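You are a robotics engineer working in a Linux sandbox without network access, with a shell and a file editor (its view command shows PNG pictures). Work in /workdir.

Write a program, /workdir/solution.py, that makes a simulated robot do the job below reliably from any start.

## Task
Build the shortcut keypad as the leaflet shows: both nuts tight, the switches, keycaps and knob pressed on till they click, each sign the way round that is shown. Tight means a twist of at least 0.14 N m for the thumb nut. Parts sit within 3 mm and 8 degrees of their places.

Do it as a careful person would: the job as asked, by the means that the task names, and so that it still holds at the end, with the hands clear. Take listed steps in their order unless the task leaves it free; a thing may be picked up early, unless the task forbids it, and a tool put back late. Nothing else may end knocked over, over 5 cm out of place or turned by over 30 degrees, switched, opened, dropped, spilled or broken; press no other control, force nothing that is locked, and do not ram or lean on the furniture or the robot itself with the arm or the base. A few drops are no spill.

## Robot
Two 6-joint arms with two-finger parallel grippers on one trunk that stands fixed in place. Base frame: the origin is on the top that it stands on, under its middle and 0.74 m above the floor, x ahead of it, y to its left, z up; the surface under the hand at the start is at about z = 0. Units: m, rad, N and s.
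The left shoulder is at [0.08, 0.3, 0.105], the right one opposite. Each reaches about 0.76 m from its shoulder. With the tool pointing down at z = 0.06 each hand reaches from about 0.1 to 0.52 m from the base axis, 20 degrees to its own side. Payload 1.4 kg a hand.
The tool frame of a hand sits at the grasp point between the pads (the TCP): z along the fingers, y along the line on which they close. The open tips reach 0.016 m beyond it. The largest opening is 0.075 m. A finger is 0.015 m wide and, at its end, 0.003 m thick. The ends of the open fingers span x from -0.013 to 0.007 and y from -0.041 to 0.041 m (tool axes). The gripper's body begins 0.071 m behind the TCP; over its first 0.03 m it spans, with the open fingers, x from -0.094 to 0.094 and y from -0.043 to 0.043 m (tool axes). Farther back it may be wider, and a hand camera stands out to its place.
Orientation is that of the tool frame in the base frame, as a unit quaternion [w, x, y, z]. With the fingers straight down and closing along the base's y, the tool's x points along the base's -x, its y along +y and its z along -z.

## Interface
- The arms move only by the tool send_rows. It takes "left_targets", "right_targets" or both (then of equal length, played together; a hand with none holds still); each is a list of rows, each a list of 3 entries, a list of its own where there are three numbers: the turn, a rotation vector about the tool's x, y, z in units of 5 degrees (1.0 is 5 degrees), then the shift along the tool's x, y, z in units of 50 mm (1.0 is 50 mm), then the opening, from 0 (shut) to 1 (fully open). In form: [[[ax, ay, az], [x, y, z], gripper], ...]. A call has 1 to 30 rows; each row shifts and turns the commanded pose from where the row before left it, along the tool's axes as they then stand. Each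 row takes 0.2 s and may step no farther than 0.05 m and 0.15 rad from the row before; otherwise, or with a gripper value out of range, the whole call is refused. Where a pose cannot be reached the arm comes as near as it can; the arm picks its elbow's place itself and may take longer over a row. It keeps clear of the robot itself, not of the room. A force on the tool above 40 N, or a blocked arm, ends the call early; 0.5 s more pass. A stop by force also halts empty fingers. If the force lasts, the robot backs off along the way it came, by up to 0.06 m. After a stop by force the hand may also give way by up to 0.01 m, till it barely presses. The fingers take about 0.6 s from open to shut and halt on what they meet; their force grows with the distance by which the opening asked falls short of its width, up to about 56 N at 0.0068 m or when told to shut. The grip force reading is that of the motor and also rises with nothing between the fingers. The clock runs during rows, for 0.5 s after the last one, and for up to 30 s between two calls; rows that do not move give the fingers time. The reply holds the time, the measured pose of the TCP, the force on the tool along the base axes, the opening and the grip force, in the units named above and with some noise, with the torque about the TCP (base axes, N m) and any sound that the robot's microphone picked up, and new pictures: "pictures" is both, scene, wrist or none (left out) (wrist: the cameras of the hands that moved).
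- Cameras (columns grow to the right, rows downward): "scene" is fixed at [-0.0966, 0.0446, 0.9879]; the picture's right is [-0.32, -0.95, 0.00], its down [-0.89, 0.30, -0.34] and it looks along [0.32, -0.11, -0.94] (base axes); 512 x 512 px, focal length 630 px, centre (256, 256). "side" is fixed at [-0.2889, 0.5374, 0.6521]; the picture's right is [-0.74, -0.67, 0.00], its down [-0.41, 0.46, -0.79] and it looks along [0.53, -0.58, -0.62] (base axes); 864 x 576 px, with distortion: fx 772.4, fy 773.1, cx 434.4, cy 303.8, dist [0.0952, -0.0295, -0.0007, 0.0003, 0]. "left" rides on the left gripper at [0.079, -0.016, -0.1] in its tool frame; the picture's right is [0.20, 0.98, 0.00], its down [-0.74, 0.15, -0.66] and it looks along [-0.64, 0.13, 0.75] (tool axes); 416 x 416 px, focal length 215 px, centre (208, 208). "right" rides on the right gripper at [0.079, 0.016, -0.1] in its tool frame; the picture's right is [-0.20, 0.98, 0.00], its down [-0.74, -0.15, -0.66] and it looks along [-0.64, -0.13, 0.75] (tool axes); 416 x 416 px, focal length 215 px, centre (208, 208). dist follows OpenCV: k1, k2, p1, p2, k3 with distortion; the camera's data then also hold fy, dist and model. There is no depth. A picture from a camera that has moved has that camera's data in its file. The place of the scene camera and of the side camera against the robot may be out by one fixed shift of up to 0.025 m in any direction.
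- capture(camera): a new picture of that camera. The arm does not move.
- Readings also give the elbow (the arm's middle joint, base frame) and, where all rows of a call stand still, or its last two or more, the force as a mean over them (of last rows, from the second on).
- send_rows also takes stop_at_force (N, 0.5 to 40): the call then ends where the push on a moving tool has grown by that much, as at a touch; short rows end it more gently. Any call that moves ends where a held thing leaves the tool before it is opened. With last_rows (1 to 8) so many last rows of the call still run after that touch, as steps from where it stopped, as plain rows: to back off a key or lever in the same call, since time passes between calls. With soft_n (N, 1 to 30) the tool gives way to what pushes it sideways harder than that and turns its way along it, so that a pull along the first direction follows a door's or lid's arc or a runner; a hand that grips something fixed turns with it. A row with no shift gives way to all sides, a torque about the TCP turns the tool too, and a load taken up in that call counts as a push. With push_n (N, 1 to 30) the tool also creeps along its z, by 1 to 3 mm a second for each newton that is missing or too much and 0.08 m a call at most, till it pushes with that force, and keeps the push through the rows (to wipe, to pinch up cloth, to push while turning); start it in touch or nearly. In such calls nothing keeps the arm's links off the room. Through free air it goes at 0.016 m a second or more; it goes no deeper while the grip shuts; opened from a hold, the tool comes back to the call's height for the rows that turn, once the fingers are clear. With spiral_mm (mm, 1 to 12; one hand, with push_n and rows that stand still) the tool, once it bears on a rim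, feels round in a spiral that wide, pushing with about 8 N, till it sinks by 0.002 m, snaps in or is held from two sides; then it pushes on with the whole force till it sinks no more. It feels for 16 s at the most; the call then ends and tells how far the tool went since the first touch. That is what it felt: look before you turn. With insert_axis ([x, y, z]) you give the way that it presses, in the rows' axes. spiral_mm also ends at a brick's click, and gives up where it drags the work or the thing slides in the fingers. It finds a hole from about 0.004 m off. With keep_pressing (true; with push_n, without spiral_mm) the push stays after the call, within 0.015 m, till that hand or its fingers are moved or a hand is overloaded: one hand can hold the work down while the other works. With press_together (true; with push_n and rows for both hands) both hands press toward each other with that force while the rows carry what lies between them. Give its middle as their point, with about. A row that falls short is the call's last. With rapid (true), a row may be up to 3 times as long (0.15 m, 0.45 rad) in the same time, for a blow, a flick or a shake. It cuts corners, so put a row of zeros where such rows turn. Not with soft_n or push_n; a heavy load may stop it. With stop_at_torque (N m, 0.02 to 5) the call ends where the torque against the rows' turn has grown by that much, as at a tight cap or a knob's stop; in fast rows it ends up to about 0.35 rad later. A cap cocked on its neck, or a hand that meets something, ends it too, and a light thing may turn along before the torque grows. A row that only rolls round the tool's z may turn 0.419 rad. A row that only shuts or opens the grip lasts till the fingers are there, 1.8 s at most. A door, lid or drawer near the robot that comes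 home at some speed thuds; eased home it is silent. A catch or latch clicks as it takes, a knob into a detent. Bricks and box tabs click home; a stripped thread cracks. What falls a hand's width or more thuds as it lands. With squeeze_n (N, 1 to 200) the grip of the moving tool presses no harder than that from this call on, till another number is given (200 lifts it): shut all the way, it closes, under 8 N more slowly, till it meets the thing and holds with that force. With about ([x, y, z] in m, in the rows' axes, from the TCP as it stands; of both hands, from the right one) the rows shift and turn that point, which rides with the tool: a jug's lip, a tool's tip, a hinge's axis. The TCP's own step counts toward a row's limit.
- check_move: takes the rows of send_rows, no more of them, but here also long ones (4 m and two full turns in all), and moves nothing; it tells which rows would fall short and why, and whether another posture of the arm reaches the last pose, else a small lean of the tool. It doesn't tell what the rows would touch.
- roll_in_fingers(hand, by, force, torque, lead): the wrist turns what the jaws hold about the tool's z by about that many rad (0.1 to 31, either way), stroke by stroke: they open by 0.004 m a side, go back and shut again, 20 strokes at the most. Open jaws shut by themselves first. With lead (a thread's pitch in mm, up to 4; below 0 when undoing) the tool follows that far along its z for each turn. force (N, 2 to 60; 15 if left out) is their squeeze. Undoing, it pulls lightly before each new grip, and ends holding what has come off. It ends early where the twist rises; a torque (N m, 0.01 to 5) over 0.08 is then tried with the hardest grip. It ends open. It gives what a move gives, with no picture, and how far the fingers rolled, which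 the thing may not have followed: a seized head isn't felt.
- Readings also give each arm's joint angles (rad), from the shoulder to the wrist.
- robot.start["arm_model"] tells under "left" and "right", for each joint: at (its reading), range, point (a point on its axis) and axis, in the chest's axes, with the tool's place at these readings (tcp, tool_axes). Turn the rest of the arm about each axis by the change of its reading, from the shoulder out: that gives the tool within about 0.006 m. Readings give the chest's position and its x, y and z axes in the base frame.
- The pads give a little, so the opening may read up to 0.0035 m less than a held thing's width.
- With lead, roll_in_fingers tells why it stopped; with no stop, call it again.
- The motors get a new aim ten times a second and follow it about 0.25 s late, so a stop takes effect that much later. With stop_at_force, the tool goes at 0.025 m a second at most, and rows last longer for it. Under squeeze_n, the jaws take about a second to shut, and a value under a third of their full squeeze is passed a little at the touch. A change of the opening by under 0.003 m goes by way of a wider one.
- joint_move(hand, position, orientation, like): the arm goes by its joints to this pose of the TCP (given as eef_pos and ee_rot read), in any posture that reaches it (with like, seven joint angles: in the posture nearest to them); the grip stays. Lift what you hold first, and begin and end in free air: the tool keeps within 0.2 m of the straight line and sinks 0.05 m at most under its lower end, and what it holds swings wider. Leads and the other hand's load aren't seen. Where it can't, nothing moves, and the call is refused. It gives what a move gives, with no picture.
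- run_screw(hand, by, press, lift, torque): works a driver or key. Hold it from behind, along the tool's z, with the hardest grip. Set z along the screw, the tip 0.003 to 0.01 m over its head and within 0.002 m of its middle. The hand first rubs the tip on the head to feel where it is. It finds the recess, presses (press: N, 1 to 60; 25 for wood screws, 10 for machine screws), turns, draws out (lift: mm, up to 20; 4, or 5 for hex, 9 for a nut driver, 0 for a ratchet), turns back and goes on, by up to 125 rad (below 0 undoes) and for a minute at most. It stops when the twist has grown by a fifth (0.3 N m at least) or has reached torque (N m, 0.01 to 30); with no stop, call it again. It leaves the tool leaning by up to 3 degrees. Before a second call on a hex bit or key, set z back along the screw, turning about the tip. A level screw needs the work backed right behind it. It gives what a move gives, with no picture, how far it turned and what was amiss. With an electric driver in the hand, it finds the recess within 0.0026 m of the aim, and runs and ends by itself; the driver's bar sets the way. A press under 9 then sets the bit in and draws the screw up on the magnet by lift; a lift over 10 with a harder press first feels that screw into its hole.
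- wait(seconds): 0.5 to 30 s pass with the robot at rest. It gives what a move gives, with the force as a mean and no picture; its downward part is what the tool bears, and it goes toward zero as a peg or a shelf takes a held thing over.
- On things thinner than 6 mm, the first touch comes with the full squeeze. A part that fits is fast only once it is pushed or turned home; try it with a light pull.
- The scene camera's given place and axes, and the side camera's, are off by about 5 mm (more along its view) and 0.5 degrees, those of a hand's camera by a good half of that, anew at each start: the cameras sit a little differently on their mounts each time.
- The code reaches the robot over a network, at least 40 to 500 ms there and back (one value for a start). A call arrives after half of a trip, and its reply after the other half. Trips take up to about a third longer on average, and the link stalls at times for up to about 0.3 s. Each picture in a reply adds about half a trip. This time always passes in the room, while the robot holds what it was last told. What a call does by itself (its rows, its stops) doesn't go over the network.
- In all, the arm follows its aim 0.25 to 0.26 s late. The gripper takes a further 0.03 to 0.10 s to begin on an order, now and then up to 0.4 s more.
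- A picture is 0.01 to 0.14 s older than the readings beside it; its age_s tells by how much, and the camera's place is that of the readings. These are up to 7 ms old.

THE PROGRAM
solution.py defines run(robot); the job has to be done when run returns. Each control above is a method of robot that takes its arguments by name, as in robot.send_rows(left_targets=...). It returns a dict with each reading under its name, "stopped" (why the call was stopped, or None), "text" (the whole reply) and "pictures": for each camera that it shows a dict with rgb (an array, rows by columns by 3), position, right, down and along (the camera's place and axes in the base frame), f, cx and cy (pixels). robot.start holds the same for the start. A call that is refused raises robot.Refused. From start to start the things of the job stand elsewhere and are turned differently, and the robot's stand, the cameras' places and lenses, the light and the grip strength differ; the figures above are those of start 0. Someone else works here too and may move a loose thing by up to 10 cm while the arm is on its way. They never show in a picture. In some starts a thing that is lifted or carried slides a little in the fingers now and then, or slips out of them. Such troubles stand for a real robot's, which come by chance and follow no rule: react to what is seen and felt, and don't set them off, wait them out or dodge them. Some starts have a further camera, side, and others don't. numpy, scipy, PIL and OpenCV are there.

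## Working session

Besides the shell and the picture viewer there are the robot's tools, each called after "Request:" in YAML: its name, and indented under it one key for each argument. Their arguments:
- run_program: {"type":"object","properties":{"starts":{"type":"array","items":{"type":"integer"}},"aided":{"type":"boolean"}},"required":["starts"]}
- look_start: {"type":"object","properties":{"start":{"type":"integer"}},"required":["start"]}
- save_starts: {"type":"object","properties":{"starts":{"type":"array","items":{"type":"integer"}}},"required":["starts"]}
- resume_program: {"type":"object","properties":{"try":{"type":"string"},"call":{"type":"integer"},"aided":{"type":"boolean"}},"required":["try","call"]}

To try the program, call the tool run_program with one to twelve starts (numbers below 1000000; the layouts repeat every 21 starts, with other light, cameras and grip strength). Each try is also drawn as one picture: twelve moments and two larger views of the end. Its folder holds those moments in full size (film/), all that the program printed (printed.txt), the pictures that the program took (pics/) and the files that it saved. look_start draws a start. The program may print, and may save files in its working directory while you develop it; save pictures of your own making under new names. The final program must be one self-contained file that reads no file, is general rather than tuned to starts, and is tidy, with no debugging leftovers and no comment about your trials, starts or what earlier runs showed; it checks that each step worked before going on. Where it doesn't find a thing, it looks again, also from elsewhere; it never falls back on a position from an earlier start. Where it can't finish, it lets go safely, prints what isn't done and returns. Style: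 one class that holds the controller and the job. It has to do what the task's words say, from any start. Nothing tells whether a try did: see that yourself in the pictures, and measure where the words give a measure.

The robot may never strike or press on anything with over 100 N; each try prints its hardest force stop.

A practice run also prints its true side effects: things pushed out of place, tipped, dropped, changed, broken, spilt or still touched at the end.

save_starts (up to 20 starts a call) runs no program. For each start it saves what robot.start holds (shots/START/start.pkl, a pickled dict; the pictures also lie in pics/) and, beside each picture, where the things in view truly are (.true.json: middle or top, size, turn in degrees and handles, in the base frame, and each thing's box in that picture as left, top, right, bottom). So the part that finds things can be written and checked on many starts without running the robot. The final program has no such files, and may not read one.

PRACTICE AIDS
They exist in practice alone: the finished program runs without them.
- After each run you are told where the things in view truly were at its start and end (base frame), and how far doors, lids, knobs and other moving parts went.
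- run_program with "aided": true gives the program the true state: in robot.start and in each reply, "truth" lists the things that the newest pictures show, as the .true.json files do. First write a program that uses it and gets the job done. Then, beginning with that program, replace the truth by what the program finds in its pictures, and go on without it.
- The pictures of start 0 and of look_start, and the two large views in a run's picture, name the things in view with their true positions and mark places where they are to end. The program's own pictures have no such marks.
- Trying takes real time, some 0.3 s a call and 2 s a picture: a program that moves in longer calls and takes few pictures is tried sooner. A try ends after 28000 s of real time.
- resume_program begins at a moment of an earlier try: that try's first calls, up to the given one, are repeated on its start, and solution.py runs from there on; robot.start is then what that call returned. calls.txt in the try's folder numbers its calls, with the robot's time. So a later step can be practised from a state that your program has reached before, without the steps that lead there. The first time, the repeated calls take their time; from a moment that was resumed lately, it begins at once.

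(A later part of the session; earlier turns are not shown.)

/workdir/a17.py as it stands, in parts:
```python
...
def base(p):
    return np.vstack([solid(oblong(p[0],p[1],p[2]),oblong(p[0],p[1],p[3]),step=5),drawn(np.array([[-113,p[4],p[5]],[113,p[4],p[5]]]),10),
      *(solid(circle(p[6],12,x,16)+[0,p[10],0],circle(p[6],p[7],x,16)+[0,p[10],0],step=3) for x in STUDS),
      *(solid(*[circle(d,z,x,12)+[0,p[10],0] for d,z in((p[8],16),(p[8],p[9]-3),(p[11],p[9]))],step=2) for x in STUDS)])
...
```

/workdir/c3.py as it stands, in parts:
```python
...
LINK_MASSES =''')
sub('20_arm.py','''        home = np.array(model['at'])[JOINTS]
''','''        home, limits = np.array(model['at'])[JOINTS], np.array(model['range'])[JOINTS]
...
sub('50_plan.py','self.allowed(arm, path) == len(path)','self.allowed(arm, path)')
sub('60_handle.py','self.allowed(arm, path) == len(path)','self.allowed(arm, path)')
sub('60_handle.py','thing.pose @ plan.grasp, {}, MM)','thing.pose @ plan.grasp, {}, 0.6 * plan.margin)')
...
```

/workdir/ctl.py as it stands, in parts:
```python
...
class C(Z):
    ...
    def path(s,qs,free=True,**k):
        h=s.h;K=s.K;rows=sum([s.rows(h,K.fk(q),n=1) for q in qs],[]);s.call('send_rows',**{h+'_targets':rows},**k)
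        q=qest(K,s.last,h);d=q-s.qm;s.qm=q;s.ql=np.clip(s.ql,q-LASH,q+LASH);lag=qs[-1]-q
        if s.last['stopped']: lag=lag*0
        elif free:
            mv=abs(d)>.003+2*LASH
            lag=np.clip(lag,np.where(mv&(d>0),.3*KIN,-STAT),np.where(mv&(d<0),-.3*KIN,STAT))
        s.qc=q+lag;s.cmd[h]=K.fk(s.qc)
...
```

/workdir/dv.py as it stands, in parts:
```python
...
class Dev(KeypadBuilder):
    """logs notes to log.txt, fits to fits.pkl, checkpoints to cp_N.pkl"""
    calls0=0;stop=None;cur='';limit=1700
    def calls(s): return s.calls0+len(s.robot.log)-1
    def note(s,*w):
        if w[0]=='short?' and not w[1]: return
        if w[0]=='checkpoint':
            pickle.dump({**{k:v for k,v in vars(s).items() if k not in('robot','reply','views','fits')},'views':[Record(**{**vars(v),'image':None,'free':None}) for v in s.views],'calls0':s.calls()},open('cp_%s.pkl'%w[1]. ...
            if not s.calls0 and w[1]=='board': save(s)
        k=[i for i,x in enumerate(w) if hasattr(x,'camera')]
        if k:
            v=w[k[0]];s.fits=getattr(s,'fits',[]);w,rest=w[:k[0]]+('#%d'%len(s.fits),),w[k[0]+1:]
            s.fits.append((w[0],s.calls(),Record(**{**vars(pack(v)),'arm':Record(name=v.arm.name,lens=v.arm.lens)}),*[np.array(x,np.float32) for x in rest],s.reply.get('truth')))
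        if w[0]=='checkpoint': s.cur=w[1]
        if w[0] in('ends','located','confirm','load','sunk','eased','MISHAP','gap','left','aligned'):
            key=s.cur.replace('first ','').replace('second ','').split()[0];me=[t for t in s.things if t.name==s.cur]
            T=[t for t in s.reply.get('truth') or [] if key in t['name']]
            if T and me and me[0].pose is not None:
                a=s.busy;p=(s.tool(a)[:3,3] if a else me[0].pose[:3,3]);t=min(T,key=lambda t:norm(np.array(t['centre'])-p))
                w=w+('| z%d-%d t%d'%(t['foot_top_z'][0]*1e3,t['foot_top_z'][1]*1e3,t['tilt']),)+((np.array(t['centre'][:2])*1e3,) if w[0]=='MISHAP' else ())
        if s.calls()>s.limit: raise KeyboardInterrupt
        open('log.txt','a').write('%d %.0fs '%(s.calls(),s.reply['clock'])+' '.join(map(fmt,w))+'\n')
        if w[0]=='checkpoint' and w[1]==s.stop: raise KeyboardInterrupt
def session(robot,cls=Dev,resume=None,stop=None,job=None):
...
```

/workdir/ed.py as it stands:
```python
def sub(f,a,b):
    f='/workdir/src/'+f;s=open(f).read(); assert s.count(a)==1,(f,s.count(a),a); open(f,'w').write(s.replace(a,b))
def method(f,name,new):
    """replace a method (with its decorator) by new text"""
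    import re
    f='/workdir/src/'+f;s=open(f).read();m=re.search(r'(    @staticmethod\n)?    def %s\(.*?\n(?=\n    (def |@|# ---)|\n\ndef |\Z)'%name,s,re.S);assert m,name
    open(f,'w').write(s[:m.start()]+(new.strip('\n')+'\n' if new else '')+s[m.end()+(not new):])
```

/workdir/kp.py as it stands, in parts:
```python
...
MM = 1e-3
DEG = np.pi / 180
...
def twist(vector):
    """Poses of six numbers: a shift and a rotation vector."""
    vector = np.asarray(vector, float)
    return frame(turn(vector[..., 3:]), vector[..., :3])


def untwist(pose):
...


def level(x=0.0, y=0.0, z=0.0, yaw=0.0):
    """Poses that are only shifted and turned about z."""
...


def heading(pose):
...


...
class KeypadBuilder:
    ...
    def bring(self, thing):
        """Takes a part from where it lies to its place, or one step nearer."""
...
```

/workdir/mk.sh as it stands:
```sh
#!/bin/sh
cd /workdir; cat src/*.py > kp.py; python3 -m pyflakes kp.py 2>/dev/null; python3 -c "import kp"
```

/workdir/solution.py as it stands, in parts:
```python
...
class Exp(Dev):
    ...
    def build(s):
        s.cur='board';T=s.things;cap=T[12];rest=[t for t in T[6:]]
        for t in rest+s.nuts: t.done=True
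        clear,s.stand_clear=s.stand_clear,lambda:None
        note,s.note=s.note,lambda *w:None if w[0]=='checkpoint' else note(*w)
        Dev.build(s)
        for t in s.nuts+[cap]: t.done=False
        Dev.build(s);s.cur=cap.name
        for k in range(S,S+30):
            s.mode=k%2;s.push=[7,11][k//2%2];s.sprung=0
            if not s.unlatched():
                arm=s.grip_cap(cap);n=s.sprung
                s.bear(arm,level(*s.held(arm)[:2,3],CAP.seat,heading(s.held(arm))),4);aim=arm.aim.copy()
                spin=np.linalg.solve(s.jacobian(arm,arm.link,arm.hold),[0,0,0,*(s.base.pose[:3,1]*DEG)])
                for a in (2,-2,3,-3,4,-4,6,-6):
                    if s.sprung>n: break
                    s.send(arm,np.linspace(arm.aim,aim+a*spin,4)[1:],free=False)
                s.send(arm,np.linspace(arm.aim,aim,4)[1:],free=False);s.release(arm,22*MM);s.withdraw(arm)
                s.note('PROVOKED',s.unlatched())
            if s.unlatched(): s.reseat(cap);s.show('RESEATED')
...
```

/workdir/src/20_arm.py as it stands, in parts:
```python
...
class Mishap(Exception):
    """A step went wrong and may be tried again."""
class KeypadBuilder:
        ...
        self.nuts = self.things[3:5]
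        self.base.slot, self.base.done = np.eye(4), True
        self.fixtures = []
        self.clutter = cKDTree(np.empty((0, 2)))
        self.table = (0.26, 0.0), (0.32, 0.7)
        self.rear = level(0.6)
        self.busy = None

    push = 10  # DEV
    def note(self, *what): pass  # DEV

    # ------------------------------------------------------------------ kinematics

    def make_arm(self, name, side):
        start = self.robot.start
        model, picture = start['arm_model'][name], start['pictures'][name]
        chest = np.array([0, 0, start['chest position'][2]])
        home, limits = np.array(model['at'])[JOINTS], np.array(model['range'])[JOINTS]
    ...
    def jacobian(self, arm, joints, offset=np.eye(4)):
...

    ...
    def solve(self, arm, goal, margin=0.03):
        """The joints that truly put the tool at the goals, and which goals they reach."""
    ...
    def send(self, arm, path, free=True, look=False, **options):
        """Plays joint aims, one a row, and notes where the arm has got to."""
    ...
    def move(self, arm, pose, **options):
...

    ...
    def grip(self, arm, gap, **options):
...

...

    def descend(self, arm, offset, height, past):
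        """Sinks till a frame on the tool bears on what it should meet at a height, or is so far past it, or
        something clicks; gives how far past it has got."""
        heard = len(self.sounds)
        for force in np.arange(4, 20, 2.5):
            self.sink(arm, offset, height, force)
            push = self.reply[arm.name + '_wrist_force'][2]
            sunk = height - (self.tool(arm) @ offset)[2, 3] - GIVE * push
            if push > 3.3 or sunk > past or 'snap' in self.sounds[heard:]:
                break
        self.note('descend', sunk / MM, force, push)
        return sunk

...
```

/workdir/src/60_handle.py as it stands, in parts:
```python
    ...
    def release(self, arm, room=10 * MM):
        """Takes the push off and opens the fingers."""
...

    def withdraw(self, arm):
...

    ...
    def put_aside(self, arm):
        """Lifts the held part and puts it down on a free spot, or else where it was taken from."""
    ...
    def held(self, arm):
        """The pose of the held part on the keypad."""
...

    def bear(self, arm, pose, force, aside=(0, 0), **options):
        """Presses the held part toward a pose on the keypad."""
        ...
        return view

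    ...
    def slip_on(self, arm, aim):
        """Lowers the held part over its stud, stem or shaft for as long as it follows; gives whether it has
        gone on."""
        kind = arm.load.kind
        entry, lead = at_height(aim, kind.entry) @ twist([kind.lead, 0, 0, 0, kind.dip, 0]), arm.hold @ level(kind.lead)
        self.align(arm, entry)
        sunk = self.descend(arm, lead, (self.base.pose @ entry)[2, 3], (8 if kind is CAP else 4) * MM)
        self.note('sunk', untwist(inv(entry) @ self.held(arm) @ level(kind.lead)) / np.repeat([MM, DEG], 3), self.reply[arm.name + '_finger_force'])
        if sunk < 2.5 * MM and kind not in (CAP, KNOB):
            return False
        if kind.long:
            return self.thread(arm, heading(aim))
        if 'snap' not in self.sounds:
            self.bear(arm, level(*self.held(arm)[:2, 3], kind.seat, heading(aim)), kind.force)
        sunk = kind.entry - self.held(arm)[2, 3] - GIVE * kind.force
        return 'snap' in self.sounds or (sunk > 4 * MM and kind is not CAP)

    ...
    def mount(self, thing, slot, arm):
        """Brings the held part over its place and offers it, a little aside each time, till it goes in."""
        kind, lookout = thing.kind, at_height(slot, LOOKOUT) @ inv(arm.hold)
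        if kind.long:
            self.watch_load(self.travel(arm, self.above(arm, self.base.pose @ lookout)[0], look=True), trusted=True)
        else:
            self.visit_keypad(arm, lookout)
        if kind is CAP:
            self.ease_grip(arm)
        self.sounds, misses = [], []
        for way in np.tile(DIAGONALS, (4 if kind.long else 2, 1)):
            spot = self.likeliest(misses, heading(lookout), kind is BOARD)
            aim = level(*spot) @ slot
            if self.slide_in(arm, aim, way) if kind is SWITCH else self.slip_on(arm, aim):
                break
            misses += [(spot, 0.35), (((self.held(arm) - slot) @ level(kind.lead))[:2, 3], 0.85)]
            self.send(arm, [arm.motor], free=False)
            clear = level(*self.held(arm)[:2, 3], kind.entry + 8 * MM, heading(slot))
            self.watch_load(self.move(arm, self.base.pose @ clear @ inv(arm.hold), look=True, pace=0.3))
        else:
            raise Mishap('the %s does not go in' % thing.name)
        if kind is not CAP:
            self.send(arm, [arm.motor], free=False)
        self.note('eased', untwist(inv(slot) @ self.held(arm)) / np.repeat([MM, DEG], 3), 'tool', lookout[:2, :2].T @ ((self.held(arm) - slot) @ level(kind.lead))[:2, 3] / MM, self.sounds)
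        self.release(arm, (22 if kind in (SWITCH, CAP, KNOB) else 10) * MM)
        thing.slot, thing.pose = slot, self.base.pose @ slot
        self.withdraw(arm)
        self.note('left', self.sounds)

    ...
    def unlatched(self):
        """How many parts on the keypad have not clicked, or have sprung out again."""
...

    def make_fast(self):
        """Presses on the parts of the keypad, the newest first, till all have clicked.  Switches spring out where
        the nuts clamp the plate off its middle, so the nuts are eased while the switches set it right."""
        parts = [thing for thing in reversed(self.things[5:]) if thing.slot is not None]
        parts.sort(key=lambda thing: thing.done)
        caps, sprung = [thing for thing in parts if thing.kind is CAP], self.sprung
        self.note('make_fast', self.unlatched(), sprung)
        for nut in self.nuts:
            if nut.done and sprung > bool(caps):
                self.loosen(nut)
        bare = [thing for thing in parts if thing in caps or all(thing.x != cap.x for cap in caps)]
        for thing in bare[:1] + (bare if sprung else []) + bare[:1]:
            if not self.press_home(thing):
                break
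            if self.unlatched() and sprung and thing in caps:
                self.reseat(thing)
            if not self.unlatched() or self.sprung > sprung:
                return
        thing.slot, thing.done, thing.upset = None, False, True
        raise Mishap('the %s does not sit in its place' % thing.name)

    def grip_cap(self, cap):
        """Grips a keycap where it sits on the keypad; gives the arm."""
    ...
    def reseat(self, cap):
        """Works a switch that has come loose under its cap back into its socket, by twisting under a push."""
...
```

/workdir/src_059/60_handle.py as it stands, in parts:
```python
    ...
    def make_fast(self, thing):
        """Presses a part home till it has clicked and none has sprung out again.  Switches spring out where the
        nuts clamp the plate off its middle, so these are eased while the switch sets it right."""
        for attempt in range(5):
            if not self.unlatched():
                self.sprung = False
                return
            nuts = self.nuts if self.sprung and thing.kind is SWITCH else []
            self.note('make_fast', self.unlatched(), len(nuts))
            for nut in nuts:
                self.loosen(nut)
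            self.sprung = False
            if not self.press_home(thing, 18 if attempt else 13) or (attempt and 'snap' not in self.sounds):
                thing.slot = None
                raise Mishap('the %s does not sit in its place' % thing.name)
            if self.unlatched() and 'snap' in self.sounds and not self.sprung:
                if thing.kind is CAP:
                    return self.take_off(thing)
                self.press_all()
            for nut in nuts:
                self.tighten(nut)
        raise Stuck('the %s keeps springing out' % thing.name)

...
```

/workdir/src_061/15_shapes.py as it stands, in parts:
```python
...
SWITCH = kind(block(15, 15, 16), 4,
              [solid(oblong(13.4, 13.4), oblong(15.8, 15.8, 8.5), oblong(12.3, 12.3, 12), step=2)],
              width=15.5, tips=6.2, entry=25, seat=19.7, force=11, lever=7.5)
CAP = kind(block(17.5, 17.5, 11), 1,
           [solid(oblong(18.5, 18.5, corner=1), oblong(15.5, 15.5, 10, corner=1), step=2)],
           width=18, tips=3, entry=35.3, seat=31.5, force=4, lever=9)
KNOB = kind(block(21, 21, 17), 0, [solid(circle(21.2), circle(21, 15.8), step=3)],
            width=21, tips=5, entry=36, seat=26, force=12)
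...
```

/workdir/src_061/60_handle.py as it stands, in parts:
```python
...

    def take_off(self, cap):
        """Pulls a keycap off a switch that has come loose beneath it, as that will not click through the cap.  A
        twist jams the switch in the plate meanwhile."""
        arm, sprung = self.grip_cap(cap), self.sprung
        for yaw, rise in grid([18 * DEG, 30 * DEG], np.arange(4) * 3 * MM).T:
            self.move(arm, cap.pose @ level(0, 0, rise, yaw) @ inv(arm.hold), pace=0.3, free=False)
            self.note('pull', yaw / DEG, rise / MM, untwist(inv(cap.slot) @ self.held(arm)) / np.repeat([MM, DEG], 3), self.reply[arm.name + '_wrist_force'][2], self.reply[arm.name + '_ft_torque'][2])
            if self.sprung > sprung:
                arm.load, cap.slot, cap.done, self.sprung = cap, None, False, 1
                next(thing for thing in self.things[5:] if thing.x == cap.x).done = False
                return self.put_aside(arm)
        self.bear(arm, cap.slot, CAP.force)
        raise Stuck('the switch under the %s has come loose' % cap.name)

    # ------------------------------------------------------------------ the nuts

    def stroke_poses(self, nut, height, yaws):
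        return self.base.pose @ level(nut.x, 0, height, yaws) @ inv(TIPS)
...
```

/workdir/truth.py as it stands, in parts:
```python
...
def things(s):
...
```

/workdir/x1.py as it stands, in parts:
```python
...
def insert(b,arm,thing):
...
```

```bash
cd /workdir && python - <<'E'
from ed import *
method('60_handle.py','reseat','''    def take_off(self, cap):
        """Pulls a keycap off a switch that has come loose beneath it, as that will not click through the cap.  A
        slight twist wedges the switch in the plate meanwhile."""
        arm = self.grip_cap(cap)
        for yaw in np.array([8, -8, 10, -10, 12, -12, 14, -14, 16, -16]) * DEG:
            self.sounds = []
            for pose in level(0, 0, np.array([0, 6, 4]) * MM, np.array([yaw, yaw, 0])):
                self.move(arm, cap.pose @ pose @ inv(arm.hold), pace=0.3, free=False)
                self.note('pull', yaw / DEG, untwist(inv(cap.slot) @ self.held(arm))[[2, 5]] / [MM, DEG], self.reply[arm.name + '_ft_torque'][2], self.sounds)
            if self.sounds[-1:] == ['pop']:
                arm.load, cap.slot, cap.done = cap, None, False
                if self.keep: return arm  # DEV
                next(thing for thing in self.things[5:] if thing.x == cap.x).done = False
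                return self.put_aside(arm)
            self.bear(arm, cap.slot, SWITCH.force)
        raise Mishap('the %s does not come off its loose switch' % cap.name)
''')
sub('60_handle.py',"self.reseat(thing)","return self.take_off(thing)")
sub('20_arm.py',"    push = 10  # DEV\n","    push = 4; keep = mode = 0  # DEV\n")
sub('20_arm.py',"def descend(self, arm, offset, height, past):","def descend(self, arm, offset, height, past, least=4):")
sub('20_arm.py',"np.arange(4, 20, 2.5)","np.arange(least, 20, 2.5)")
sub('60_handle.py',"(self.base.pose @ entry)[2, 3], (8 if kind is CAP else 4) * MM)","(self.base.pose @ entry)[2, 3], *((8 * MM, self.push) if kind is CAP else (4 * MM,)))")
sub('60_handle.py',"""        self.release(arm, (22 if kind in (SWITCH, CAP, KNOB) else 10) * MM)""","""        if kind is CAP and self.mode: arm.load = None; self.grip(arm, CAP.width + 10 * MM); arm.gap = CAP.width  # DEV
        self.release(arm, (22 if kind in (SWITCH, CAP, KNOB) else 10) * MM)""")
E
./mk.sh; sed -n 124,132p src/15_shapes.py
cat > exp065.py <<'E'
import sys,os;sys.path.insert(0,'/workdir')
from dv import *
S=int(os.getcwd().split('start')[-1])
class Exp(Dev):
    limit=950;lean=np.eye(4);keep=1
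    def align(s,arm,pose): Dev.align(s,arm,pose@s.lean)
    def show(s,tag,*w):
        r=s.reply
        s.note(tag,*w,s.unlatched(),s.sounds,[(t['name'][:3],int(round(t['foot_top_z'][0]*1e3)),int(t.get('yaw'))) for t in r.get('truth') or [] if any(k in t['name'] for k in('purple','yellow'))])
    def build(s):
        s.cur='board';T=s.things;cap=T[12];rest=[t for t in T[6:]]
        for t in rest+s.nuts: t.done=True
        clear,s.stand_clear=s.stand_clear,lambda:None
        note,s.note=s.note,lambda *w:None if w[0]=='checkpoint' else note(*w)
        Dev.build(s)
        for t in s.nuts+[cap]: t.done=False
        Dev.build(s);s.cur=cap.name;slot=cap.slot
        for k in range(S*4,S*4+60):
            s.mode=k%2;s.push=[4,7][k//2%2];s.sprung=0;ax=k//4%4
            if s.unlatched() or k%4==3:
                for _ in range(2):
                  if not s.unlatched():
                    arm=s.grip_cap(cap);aim=arm.aim.copy()
                    spin=np.linalg.solve(s.jacobian(arm,arm.link,arm.hold),[0,0,0,*(s.base.pose[:3,1]*DEG)])
                    s.bear(arm,level(*s.held(arm)[:2,3],CAP.seat,heading(s.held(arm))),6);aim=arm.aim.copy()
                    for a in (2,-2,3,-3,4,-4,6,-6):
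                        if s.sprung: break
                        s.send(arm,np.linspace(arm.aim,aim+a*spin,4)[1:],free=False)
                    s.send(arm,np.linspace(arm.aim,aim,4)[1:],free=False);s.release(arm,22*MM);s.withdraw(arm)
                s.show('PROVOKED')
                arm=s.take_off(cap);s.withdraw(arm);s.show('TAKEN');s.put_aside(arm);s.sprung=0
                while s.unlatched(): s.make_fast()
                while cap.slot is None: s.lean=np.eye(4);s.bring(cap)
                s.show('REFIT')
                if s.unlatched(): continue
            arm=s.grip_cap(cap);s.sounds=[];arm.load=cap;cap.slot=None;s.withdraw(arm);s.show('OFF')
            s.lean=twist([0,0,0,*(2.5*DEG*np.array([np.cos(ax*np.pi/2),np.sin(ax*np.pi/2),0]))])
            s.mount(cap,slot,arm);s.show('MOUNTED',s.mode,s.push,ax)
def run(robot): session(robot,Exp)
E
cp exp065.py solution.py
```

```text
SWITCH = kind(block(15, 15, 16), 4,
              [solid(oblong(13.4, 13.4), oblong(15.8, 15.8, 8.5), oblong(12.3, 12.3, 12), step=2)],
              width=15.5, tips=6.2, entry=25, seat=19.7, force=11, lever=7.5)
CAP = kind(block(17.5, 17.5, 11), 1,
           [solid(oblong(18.5, 18.5, corner=1), oblong(15.5, 15.5, 10, corner=1), step=2)],
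           width=18, tips=3, entry=35.3, seat=31.5, force=4, lever=9)
KNOB = kind(block(21, 21, 17), 0, [solid(circle(21.2), circle(21, 15.8), step=3)],
            width=21, tips=5, entry=36, seat=26, force=12)
NUT.tumbled = [tumbled(NUT, angle, *NUT.edges) for angle in (90, 180)]
```

Request:
run_program:
  starts: [149,155]
  aided: true

```text
start 149: the program ran to its end; ended at 1354 s after 951 calls; force stops 0; side effects: kp cap purple is still touched; picture: runs/065_start149/film.png
truly, at the start (base frame, m): keypad base middle [0.234, -0.091, 0.019], turned -98.0 degrees; circuit board middle [0.354, -0.097, 0.019], turned -87.0 degrees; switch plate middle [0.45, -0.099, 0.012], turned -83.0 degrees; thumb nut middle [0.293, 0.19, 0.007], turned 117.0 degrees; thumb nut middle [0.172, 0.1, 0.007], turned -40.0 degrees; red key switch middle [0.343, 0.067, 0.008], turned 141.0 degrees; blue key switch middle [0.152, -0.017, 0.008], turned 84.0 degrees; yellow key switch middle [0.224, 0.099, 0.008], turned 83.0 degrees; green key switch middle [0.44, 0.115, 0.008], turned 96.0 degrees; brown key switch middle [0.329, 0.243, 0.008], turned 48.0 degrees; teal keycap middle [0.147, -0.178, 0.006], turned 31.0 degrees; orange keycap middle [0.207, -0.33, 0.006], turned 109.0 degrees; purple keycap middle [0.094, -0.134, 0.006], turned 49.0 degrees; pink keycap middle [0.428, -0.251, 0.006], turned 31.0 degrees; cream keycap middle [0.338, -0.415, 0.006], turned -48.0 degrees; knurled knob middle [0.3, -0.303, 0.009], turned -97.0 degrees
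truly, at the end (base frame, m): keypad base middle [0.234, -0.091, 0.019], turned -98.0 degrees; circuit board middle [0.241, -0.092, 0.027], turned -98.0 degrees; switch plate middle [0.241, -0.092, 0.023], turned -98.0 degrees; thumb nut middle [0.254, 0.002, 0.032], turned 73.0 degrees; thumb nut middle [0.227, -0.186, 0.032], turned -80.0 degrees; red key switch middle [0.343, 0.067, 0.008], turned 141.0 degrees; blue key switch middle [0.152, -0.017, 0.008], turned 84.0 degrees; yellow key switch middle [0.243, -0.081, 0.028], turned 172.0 degrees; green key switch middle [0.44, 0.115, 0.008], turned 96.0 degrees; brown key switch middle [0.329, 0.243, 0.008], turned 48.0 degrees; teal keycap middle [0.147, -0.178, 0.006], turned 31.0 degrees; orange keycap middle [0.207, -0.33, 0.006], turned 109.0 degrees; purple keycap middle [0.243, -0.08, 0.059], turned -98.0 degrees; pink keycap middle [0.428, -0.251, 0.006], turned 31.0 degrees; cream keycap middle [0.338, -0.415, 0.006], turned -48.0 degrees; knurled knob middle [0.3, -0.303, 0.009], turned -97.0 degrees
cpu 42

start 155: the program ran to its end; ended at 1470 s after 951 calls; force stops 0; side effects: none; picture: runs/065_start155/film.png
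truly, at the start (base frame, m): keypad base middle [0.245, -0.097, 0.019], turned -88.0 degrees; circuit board middle [0.347, -0.05, 0.019], turned -90.0 degrees; switch plate middle [0.444, -0.081, 0.012], turned -91.0 degrees; thumb nut middle [0.156, -0.057, 0.007], turned -140.0 degrees; thumb nut middle [0.171, 0.258, 0.007], turned -149.0 degrees; red key switch middle [0.336, 0.105, 0.008], turned 78.0 degrees; blue key switch middle [0.416, 0.086, 0.008], turned 12.0 degrees; yellow key switch middle [0.044, 0.104, 0.008], turned 140.0 degrees; green key switch middle [0.457, 0.051, 0.008], turned 83.0 degrees; brown key switch middle [0.306, 0.195, 0.008], turned 145.0 degrees; teal keycap middle [0.415, -0.248, 0.006], turned -149.0 degrees; orange keycap middle [0.226, -0.363, 0.006], turned 136.0 degrees; purple keycap middle [0.317, -0.233, 0.006], turned 66.0 degrees; pink keycap middle [0.149, -0.106, 0.006], turned -177.0 degrees; cream keycap middle [0.37, -0.318, 0.006], turned 175.0 degrees; knurled knob middle [0.249, -0.278, 0.009], turned 130.0 degrees
truly, at the end (base frame, m): keypad base middle [0.244, -0.097, 0.019], turned -88.0 degrees; circuit board middle [0.251, -0.097, 0.027], turned -88.0 degrees; switch plate middle [0.251, -0.097, 0.023], turned -88.0 degrees; thumb nut middle [0.248, -0.002, 0.032], turned -162.0 degrees; thumb nut middle [0.254, -0.192, 0.032], turned 174.0 degrees; red key switch middle [0.336, 0.105, 0.008], turned 78.0 degrees; blue key switch middle [0.416, 0.086, 0.008], turned 12.0 degrees; yellow key switch middle [0.251, -0.085, 0.028], turned 92.0 degrees; green key switch middle [0.457, 0.051, 0.008], turned 83.0 degrees; brown key switch middle [0.306, 0.195, 0.008], turned 145.0 degrees; teal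 keycap middle [0.415, -0.248, 0.006], turned -149.0 degrees; orange keycap middle [0.226, -0.363, 0.006], turned 136.0 degrees; purple keycap middle [0.251, -0.085, 0.037], turned -88.0 degrees; pink keycap middle [0.149, -0.106, 0.006], turned -177.0 degrees; cream keycap middle [0.37, -0.318, 0.006], turned 175.0 degrees; knurled knob middle [0.249, -0.278, 0.009], turned 130.0 degrees
Trying again: the plate is not between the fingers
cpu 45
```

```bash
cd /workdir && for r in runs/065*; do echo == $r; grep -E "MOUNTED|PROVOKED|TAKEN|REFIT|OFF|MISHAP|Error|STUCK| pull " $r/log.txt | cut -c1-130 | tr -d "'"; done
```

```text
== runs/065_start149
421 706s OFF 0 [pop] [(yel, 20, 172), (pur, 55, -99)]
434 721s MOUNTED 0 4 1 0 [snap] [(yel, 20, 172), (pur, 32, -99)]
449 737s OFF 0 [pop] [(yel, 20, 172), (pur, 56, -99)]
459 749s MOUNTED 1 4 1 0 [snap] [(yel, 20, 172), (pur, 32, -99)]
473 765s OFF 0 [pop] [(yel, 20, 172), (pur, 55, -99)]
483 777s MOUNTED 0 7 1 0 [snap] [(yel, 20, 172), (pur, 32, -99)]
500 796s PROVOKED 1 [snap, pop] [(yel, 20, 172), (pur, 32, -99)]
512 809s pull 8.0 [0.2 7.4] -0.06 []
513 810s pull 8.0 [1.0 7.5] -0.02 [snap, pop]
514 812s pull 8.0 [3.8 0.3] 0.03 [snap, pop]
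515 813s TAKEN 0 [snap, pop] [(yel, 20, 177), (pur, 59, -98)]
560 880s REFIT 0 [snap] [(yel, 20, 176), (pur, 32, -98)]
573 894s OFF 0 [pop] [(yel, 20, 176), (pur, 56, -98)]
582 906s MOUNTED 1 7 1 0 [snap] [(yel, 20, 176), (pur, 32, -99)]
594 919s OFF 0 [pop] [(yel, 20, 176), (pur, 55, -99)]
602 929s MOUNTED 0 4 2 0 [snap] [(yel, 20, 176), (pur, 32, -99)]
614 943s OFF 0 [pop] [(yel, 20, 176), (pur, 55, -99)]
622 952s MOUNTED 1 4 2 0 [snap] [(yel, 20, 176), (pur, 32, -99)]
633 964s OFF 0 [pop] [(yel, 20, 176), (pur, 54, -99)]
640 974s MOUNTED 0 7 2 0 [snap] [(yel, 20, 176), (pur, 32, -99)]
658 995s PROVOKED 1 [snap, pop] [(yel, 20, 174), (pur, 32, -101)]
670 1008s pull 8.0 [0.3 7.2] -0.15 []
671 1009s pull 8.0 [1.3 7.3] -0.13 []
672 1010s pull 8.0 [5.4 0.3] 0.01 [pop]
673 1012s TAKEN 1 [pop] [(yel, 21, 171), (pur, 60, -99)]
715 1073s REFIT 0 [snap] [(yel, 20, 171), (pur, 32, -99)]
727 1086s OFF 0 [pop] [(yel, 20, 171), (pur, 53, -99)]
742 1103s MOUNTED 1 7 2 0 [snap] [(yel, 20, 171), (pur, 32, -99)]
753 1115s OFF 0 [pop] [(yel, 20, 171), (pur, 56, -99)]
760 1124s MOUNTED 0 4 3 0 [snap] [(yel, 20, 171), (pur, 32, -98)]
775 1141s OFF 0 [pop] [(yel, 20, 171), (pur, 55, -98)]
784 1152s MOUNTED 1 4 3 0 [snap] [(yel, 20, 171), (pur, 32, -98)]
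795 1164s OFF 0 [pop] [(yel, 20, 171), (pur, 55, -98)]
803 1175s MOUNTED 0 7 3 0 [snap] [(yel, 20, 171), (pur, 32, -98)]
819 1194s PROVOKED 1 [snap, pop] [(yel, 20, 170), (pur, 32, -99)]
832 1208s pull 8.0 [0.4 7.5] -0.07 []
833 1209s pull 8.0 [1.1 7.7] -0.02 []
834 1210s pull 8.0 [4.7 0.4] 0.02 [pop]
835 1211s TAKEN 1 [pop] [(yel, 21, 172), (pur, 60, -98)]
883 1278s REFIT 0 [snap] [(yel, 20, 172), (pur, 32, -99)]
894 1290s OFF 0 [pop] [(yel, 20, 172), (pur, 56, -99)]
909 1308s MOUNTED 1 7 3 0 [snap] [(yel, 20, 172), (pur, 32, -98)]
921 1320s OFF 0 [pop] [(yel, 20, 172), (pur, 55, -98)]
937 1338s MOUNTED 0 4 0 0 [snap] [(yel, 20, 172), (pur, 32, -98)]
949 1352s OFF 0 [pop] [(yel, 20, 172), (pur, 56, -98)]
== runs/065_start155
86 179s MISHAP the plate is not between the fingers [] | z18-36 t0 [252.0 -97.0]
473 816s OFF 0 [pop] [(yel, 20, 92), (pur, 55, -88)]
490 836s MOUNTED 0 4 3 0 [snap] [(yel, 20, 92), (pur, 32, -88)]
501 849s OFF 0 [pop] [(yel, 20, 92), (pur, 56, -88)]
515 866s MOUNTED 1 4 3 0 [snap] [(yel, 20, 92), (pur, 32, -88)]
526 880s OFF 0 [pop] [(yel, 20, 92), (pur, 55, -88)]
537 894s MOUNTED 0 7 3 0 [snap] [(yel, 20, 92), (pur, 32, -88)]
553 914s PROVOKED 1 [snap, pop] [(yel, 20, 92), (pur, 32, -88)]
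565 928s pull 8.0 [0.2 7.6] -0.08 []
566 929s pull 8.0 [1.0 7.7] -0.05 [pop]
567 931s pull 8.0 [4.2 0.0] -0.04 [pop]
568 932s TAKEN 1 [pop] [(yel, 20, 92), (pur, 59, -88)]
609 998s REFIT 0 [snap] [(yel, 20, 92), (pur, 32, -88)]
622 1013s OFF 0 [pop] [(yel, 20, 92), (pur, 54, -88)]
632 1026s MOUNTED 1 7 3 0 [snap] [(yel, 20, 92), (pur, 32, -89)]
644 1041s OFF 0 [pop] [(yel, 20, 92), (pur, 55, -88)]
660 1061s MOUNTED 0 4 0 0 [snap] [(yel, 20, 92), (pur, 32, -89)]
674 1077s OFF 0 [pop] [(yel, 20, 92), (pur, 55, -88)]
686 1092s MOUNTED 1 4 0 1 [snap, pop] [(yel, 20, 92), (pur, 32, -88)]
686 1092s PROVOKED 1 [snap, pop] [(yel, 20, 92), (pur, 32, -88)]
698 1107s pull 8.0 [0.3 7.3] -0.02 []
699 1108s pull 8.0 [2.4 7.7] 0.01 [snap, pop]
700 1110s pull 8.0 [5.3 0.0] 0.00 [snap, pop]
701 1111s TAKEN 0 [snap, pop] [(yel, 20, 97), (pur, 61, -89)]
740 1175s REFIT 0 [snap] [(yel, 20, 96), (pur, 32, -87)]
751 1188s OFF 0 [pop] [(yel, 20, 96), (pur, 54, -88)]
763 1204s MOUNTED 0 7 0 0 [snap] [(yel, 20, 96), (pur, 32, -88)]
782 1227s PROVOKED 1 [snap, pop] [(yel, 20, 94), (pur, 32, -90)]
793 1240s pull 8.0 [0.3 7.4] -0.16 []
794 1242s pull 8.0 [1.0 7.5] -0.17 []
795 1243s pull 8.0 [3.6 0.1] -0.01 [pop]
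796 1244s TAKEN 1 [pop] [(yel, 20, 92), (pur, 58, -89)]
884 1389s REFIT 0 [snap] [(yel, 20, 92), (pur, 32, -88)]
900 1408s OFF 0 [pop] [(yel, 20, 92), (pur, 55, -88)]
913 1424s MOUNTED 1 7 0 0 [snap] [(yel, 20, 92), (pur, 32, -88)]
929 1443s OFF 0 [pop] [(yel, 20, 92), (pur, 54, -88)]
936 1454s MOUNTED 0 4 1 0 [snap] [(yel, 20, 92), (pur, 32, -88)]
```

```bash
cd /workdir && python - <<'E'
from ed import *
sub('20_arm.py',"    push = 4; keep = mode = 0  # DEV\n","")
sub('20_arm.py',"def descend(self, arm, offset, height, past, least=4):","def descend(self, arm, offset, height, past):")
sub('20_arm.py',"np.arange(least, 20, 2.5)","np.arange(4, 20, 2.5)")
sub('60_handle.py',"(self.base.pose @ entry)[2, 3], *((8 * MM, self.push) if kind is CAP else (4 * MM,)))","(self.base.pose @ (aim if kind is CAP else entry))[2, 3], 4 * MM)")
sub('60_handle.py',"""        if kind is CAP and self.mode: arm.load = None; self.grip(arm, CAP.width + 10 * MM); arm.gap = CAP.width  # DEV\n""","")
sub('60_handle.py',"                if self.keep: return arm  # DEV\n","")
sub('60_handle.py',"[8, -8, 10, -10, 12, -12, 14, -14, 16, -16]","[8, -8, 7, -7, 9, -9]")
E
./mk.sh; cat src/10_math.py src/15_shapes.py
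```

```text
class Record:
    """A plain bundle of named values."""

    def __init__(self, **values):
        vars(self).update(values)


def turn(vector):
    """Rotation matrices of rotation vectors."""
    vector = np.asarray(vector, float)
    angle = norm(vector, axis=-1)[..., None, None] + 1e-30
    skew = np.cross(np.eye(3), vector[..., None, :]) / angle
    return np.eye(3) + np.sin(angle) * skew + (1 - np.cos(angle)) * skew @ skew


def frame(rotation, position):
    """Poses of rotations and positions."""
    rotation, position = np.asarray(rotation, float), np.asarray(position, float)
    pose = np.zeros(np.broadcast_shapes(rotation.shape[:-2], position.shape[:-1]) + (4, 4))
    pose[..., :3, :3], pose[..., :3, 3], pose[..., 3, 3] = rotation, position, 1
    return pose


def twist(vector):
    """Poses of six numbers: a shift and a rotation vector."""
    vector = np.asarray(vector, float)
    return frame(turn(vector[..., 3:]), vector[..., :3])


def untwist(pose):
    return np.r_[pose[:3, 3], Rotation.from_matrix(pose[:3, :3]).as_rotvec()]


def level(x=0.0, y=0.0, z=0.0, yaw=0.0):
    """Poses that are only shifted and turned about z."""
    return twist(np.stack(np.broadcast_arrays(x, y, z, 0, 0, yaw), -1))


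def heading(pose):
    return np.arctan2(pose[..., 1, 0], pose[..., 0, 0])


def wrap(angle):
    return (angle + np.pi) % (2 * np.pi) - np.pi


def levelled(pose):
    return level(*pose[:3, 3], heading(pose))


def at_height(pose, z):
    return level(0, 0, z - pose[2, 3]) @ pose


def backed(tool, distance):
    """A pose of the tool, drawn back along its fingers."""
    return tool @ level(z=-distance)


def carry(pose, points):
    """The points of a frame, seen from outside it."""
    return points @ np.swapaxes(pose[..., :3, :3], -1, -2) + pose[..., None, :3, 3]


def unit(vectors):
    return vectors / (norm(vectors, axis=-1, keepdims=True) + 1e-12)


def span(half, step):
    """Even steps from -half to half."""
    return np.linspace(-half, half, 2 * round(half / step) + 1)


def grid(*ranges):
    """All combinations of the ranges' values, one row for each range."""
    return np.reshape(np.meshgrid(*ranges, indexing='ij'), (len(ranges), -1))


def edge_points(corners, counts):
    """Points spread along a line through the corners, each with the line's direction."""
    points = [a + np.outer((np.arange(n) + 1) / (n + 1), b - a)
              for a, b, n in zip(corners, corners[1:], counts)]
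    return np.vstack(points), np.repeat(unit(np.diff(corners, axis=0)), counts, axis=0)


def correlate(image, kernel):
    return fftconvolve(image, kernel[::-1, ::-1].conj(), 'same').real


def oblong(length, width, z=0.0, x=0.0, y=0.0, corner=0.0):
    """The corners of a rectangle, which may be cut off."""
    a, b = length / 2, width / 2
    half = [[a, corner - b], [a, b - corner], [a - corner, b], [corner - a, b]] if corner else [[a, -b], [a, b]]
    return np.array([[x + sign * u, y + sign * v, z] for sign in (1, -1) for u, v in half])


def circle(diameter, z=0.0, x=0.0, count=24):
    angles = np.arange(count) * 2 * np.pi / count
    return np.c_[x + diameter / 2 * np.cos(angles), diameter / 2 * np.sin(angles), np.full(count, z)]


def drawn(corners, step=1.5, facing=1):
    """The edges of a flat figure that faces up or down.  Each row holds a point, the edge's direction and two
    normals; the point shows where just one of these faces the camera."""
    corners = np.vstack([corners, corners[0]])
    points, tangents = edge_points(corners, np.ceil(norm(np.diff(corners, axis=0), axis=1) / step).astype(int))
    return np.c_[points * MM, tangents, np.tile([0, 0, facing, 0, 0, -1], (len(points), 1))]


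def solid(*rings, step=1.5):
    """The edges of the convex body round these corners; each one shows only where it is on the outline."""
    hull, rows = ConvexHull(np.vstack(rings)), []
    normals = hull.equations[:, :3]
    for face, corner in np.ndindex(hull.neighbors.shape):
        other, ends = hull.neighbors[face, corner], hull.points[np.delete(hull.simplices[face], corner)]
        if other > face and normals[face] @ normals[other] < 0.999:
            points, tangents = edge_points(ends, [int(np.ceil(norm(ends[1] - ends[0]) / step))])
            rows.append(np.c_[points * MM, tangents, np.tile(np.r_[normals[face], normals[other]], (len(points), 1))])
    return np.vstack(rows)


def sign(*halves, upright=False):
    """The edges of a keycap's sign, from one half of each of its figures."""
    figures = [np.array(half + [(x, -y) for x, y in half[::-1] if y]) for half in halves]
    return [drawn(np.c_[figure[:, ::-1] if upright else figure, [10.2] * len(figure)], 1.2) for figure in figures]


def part(name, kind, *colours, x=0.0, marks=()):
    """A part, with x as its place along the keypad.  Its frame lies in the middle of its underside."""
    forms = [Record(kind=kind, shape=np.vstack([*kind.edges, *marks])),
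             *(Record(kind=lying, shape=np.vstack(lying.edges)) for lying in kind.tumbled)]
    return Record(name=name, colours=np.array(colours), x=x * MM, forms=forms, **vars(forms[0]),
                  pose=None, origin=None, slot=None, done=False, upset=False, turned=0.0, tried=[])


def likeness(colours, wanted):
    """How like one of the wanted colours these are, from 0 to 1.  Light changes much but the hue, and that too
    where it overexposes the picture."""
    colours, best = np.float32(colours).clip(0), np.inf
    hues = np.complex64(np.exp(2j * np.pi / 3 * np.arange(3)))
    chroma, shade = colours @ hues, np.log(colours.mean(-1) + 20)
    for colour, gain in itertools.product(wanted, (1, 1.3, 1.65)):
        exposed = np.minimum(gain * colour, 255)
        own = exposed @ hues
        change = (chroma - own) * np.exp(-1j * np.angle(own))
        best = np.minimum(best, (change.real / (20 + 0.6 * abs(own))) ** 2 + (change.imag / (18 + 0.12 * abs(own))) ** 2
                          + ((shade - np.log(exposed.mean() + 20)) / 0.85) ** 2 + (np.log(gain) / 0.8) ** 2)
    return 1 / (1 + best ** 2)


def kind(size, turns, edges, patch=None, force=3, dip=0.0, upright=True, **lengths):
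    """What parts of a kind share.  So many turns leave it the same, and its patch has the part's colour.

    handle, width: where along it the fingers hold it, and how far apart.
    floor, tips: how far above its underside the fingers come down beside it, and where they grip.
    entry, seat: the height of its underside where it first meets the keypad, and where it ends.
    lead, dip: where along it that first meeting is, and by what angle that end is lowered for it.
    lever: how far from there a wrong turn matters.
    """
    low, high = np.array(size).T * MM
    patch = np.array(patch or size).T * MM
    lengths = dict.fromkeys(['handle', 'floor', 'entry', 'seat', 'lead', 'lever'], 0) | lengths
    return Record(middle=(low + high) / 2, half=(high - low) / 2, top=high[2], turns=turns, edges=edges,
                  patch=Record(middle=patch.mean(0), half=(patch[1] - patch[0]) / 2), long=high[0] > 0.1,
                  force=force, dip=dip, upright=upright, tumbled=[],
                  **{name: length * MM for name, length in lengths.items()})


def tumbled(upright, angle, *edges):
    """The kind that a part belongs to when it has rolled over by so many degrees, with its top toward x."""
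    shape = np.vstack(edges).reshape(-1, 4, 3)
    flat = abs(shape[:, 2:, 2]).min(1) == 1
    shape = shape @ turn([0, angle * DEG, 0]).T
    shape[flat, 3] = [0, 0, -1]
    low, high = shape[:, 0].min(0), shape[:, 0].max(0)
    shape[:, 0] -= [(low[0] + high[0]) / 2, 0, low[2]]
    turns = 1 if angle < 180 else upright.turns and 4
    return kind(block(*(high - low) / MM), turns, [shape.reshape(-1, 12)], upright=False,
                width=upright.width / MM, tips=1.5)


def block(length, width, height):
    return [(-length / 2, length / 2), (-width / 2, width / 2), (0, height)]


SLOTS = [-60, -36, -12, 12, 36, 60]
STUDS = [-95, 95]
BASE = kind([(-113, 113), (-45, 29), (0, 12)], 1,
            [solid(oblong(222, 72, 3, y=-8), oblong(224.7, 74, 12.7, y=-8), step=6),
             drawn(np.array([[-112, -31, 13.2], [112, -31, 13.2]]), 12),
             *(solid(circle(13, 14.5, x, 16), circle(13, 18, x, 16), step=2) for x in STUDS),
             *(solid(circle(5.2, 19, x, 12), circle(5.2, 36.2, x, 12)) for x in STUDS)],
            patch=[(-113, 113), (-44, -31), (0, 12)])
BOARD = kind(block(210, 44, 2), 1,
             [solid(oblong(209.8, 43.8, 0), oblong(209.8, 43.8, 2), step=5),
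              *(drawn(oblong(4.5, 2.8, 2, x, 13), 2.5) for x in SLOTS),
              *(drawn(oblong(2.8, 2.8, 2, x)) for x in SLOTS[:5]),
              solid(oblong(11.3, 11.3, 2, SLOTS[5]), oblong(11.3, 11.3, 8.8, SLOTS[5]), step=2),
              solid(circle(6, 9, SLOTS[5], 12), circle(6, 18, SLOTS[5], 12), step=2),
              *(drawn(circle(13, 3.5, x, 16), 4) for x in STUDS)],
             handle=SLOTS[5], width=11.3, tips=3, floor=2, entry=37, seat=18, force=5,
             lead=STUDS[1], dip=1.5 * DEG, lever=50)
PLATE = kind(block(214, 48, 4), 2,
             [drawn(oblong(214, 48, 4, corner=2), 5),
              *(drawn(oblong(14.2, 14.2, 4, x), 4) for x in SLOTS),
              *(drawn(circle(5.8, 4, x, 8), 4) for x in STUDS)],
             width=48, tips=-4, entry=37, seat=21, force=6, lever=107)
NUT = kind(block(21, 21, 13), 0,
           [solid(circle(21.5, 3.3), circle(21.5, 12.8), step=3), drawn(circle(5.4, 12.8, 0, 8), 4)],
           width=21.5, tips=4, entry=37, seat=29.7)
SWITCH = kind(block(15, 15, 16), 4,
              [solid(oblong(13.4, 13.4), oblong(15.8, 15.8, 8.5), oblong(12.3, 12.3, 12), step=2)],
              width=15.5, tips=6.2, entry=25, seat=19.7, force=11, lever=7.5)
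CAP = kind(block(17.5, 17.5, 11), 1,
           [solid(oblong(18.5, 18.5, corner=1), oblong(15.5, 15.5, 10, corner=1), step=2)],
           width=18, tips=3, entry=35.3, seat=31.5, force=4, lever=9)
KNOB = kind(block(21, 21, 17), 0, [solid(circle(21.2), circle(21, 15.8), step=3)],
            width=21, tips=5, entry=36, seat=26, force=12)
NUT.tumbled = [tumbled(NUT, angle, *NUT.edges) for angle in (90, 180)]
SWITCH.tumbled = [tumbled(SWITCH, 90, *SWITCH.edges)]
CAP.tumbled = [tumbled(CAP, angle, *CAP.edges) for angle in (98.5, 180)]
KNOB.tumbled = [tumbled(KNOB, angle, *KNOB.edges) for angle in (90, 180)]
MAST = solid(circle(100, 0, count=32), circle(100, 42, count=32), step=5)


def leaflet():
    """The parts in the order in which they are put together.  The middle switch is the first of the switches,
    as it sets the plate right for the others."""
    brass = (122, 102, 33), (230, 200, 105)
    return [part('base', BASE, (160, 118, 88)),
            part('board', BOARD, (66, 136, 86)),
            part('plate', PLATE, (190, 198, 205)),
            part('first nut', NUT, *brass, x=STUDS[0]),
            part('second nut', NUT, *brass, x=STUDS[1]),
            part('yellow switch', SWITCH, (218, 196, 58), x=SLOTS[2]),
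            part('blue switch', SWITCH, (52, 101, 180), x=SLOTS[1]),
            part('red switch', SWITCH, (173, 57, 52), x=SLOTS[0]),
            part('green switch', SWITCH, (55, 126, 70), x=SLOTS[3]),
            part('brown switch', SWITCH, (115, 83, 61), x=SLOTS[4]),
            part('teal keycap', CAP, (70, 156, 155), x=SLOTS[0],
                 marks=sign([(-4.2, 3.7), (-2.2, 3.7)], [(-2.6, 0), (3.9, 3.9)])),
            part('orange keycap', CAP, (233, 141, 60), x=SLOTS[1], marks=sign([(-2.5, 3.4), (3.9, 0)])),
            part('purple keycap', CAP, (135, 105, 186), x=SLOTS[2],
                 marks=sign([(-5.1, 3.8), (0.2, 0)], [(-0.4, 3.8), (5.2, 0)])),
            part('pink keycap', CAP, (236, 164, 194), x=SLOTS[3],
                 marks=sign([(-3.8, 1.5), (-1.2, 1.5), (2.8, 4.2)])),
            part('cream keycap', CAP, (210, 210, 196), x=SLOTS[4],
                 marks=sign([(-3.7, 4.2), (-2.3, 4.2)], [(-0.6, 4.1), (4.2, 0)], upright=True)),
            part('knob', KNOB, (34, 36, 40), x=SLOTS[5])]
```

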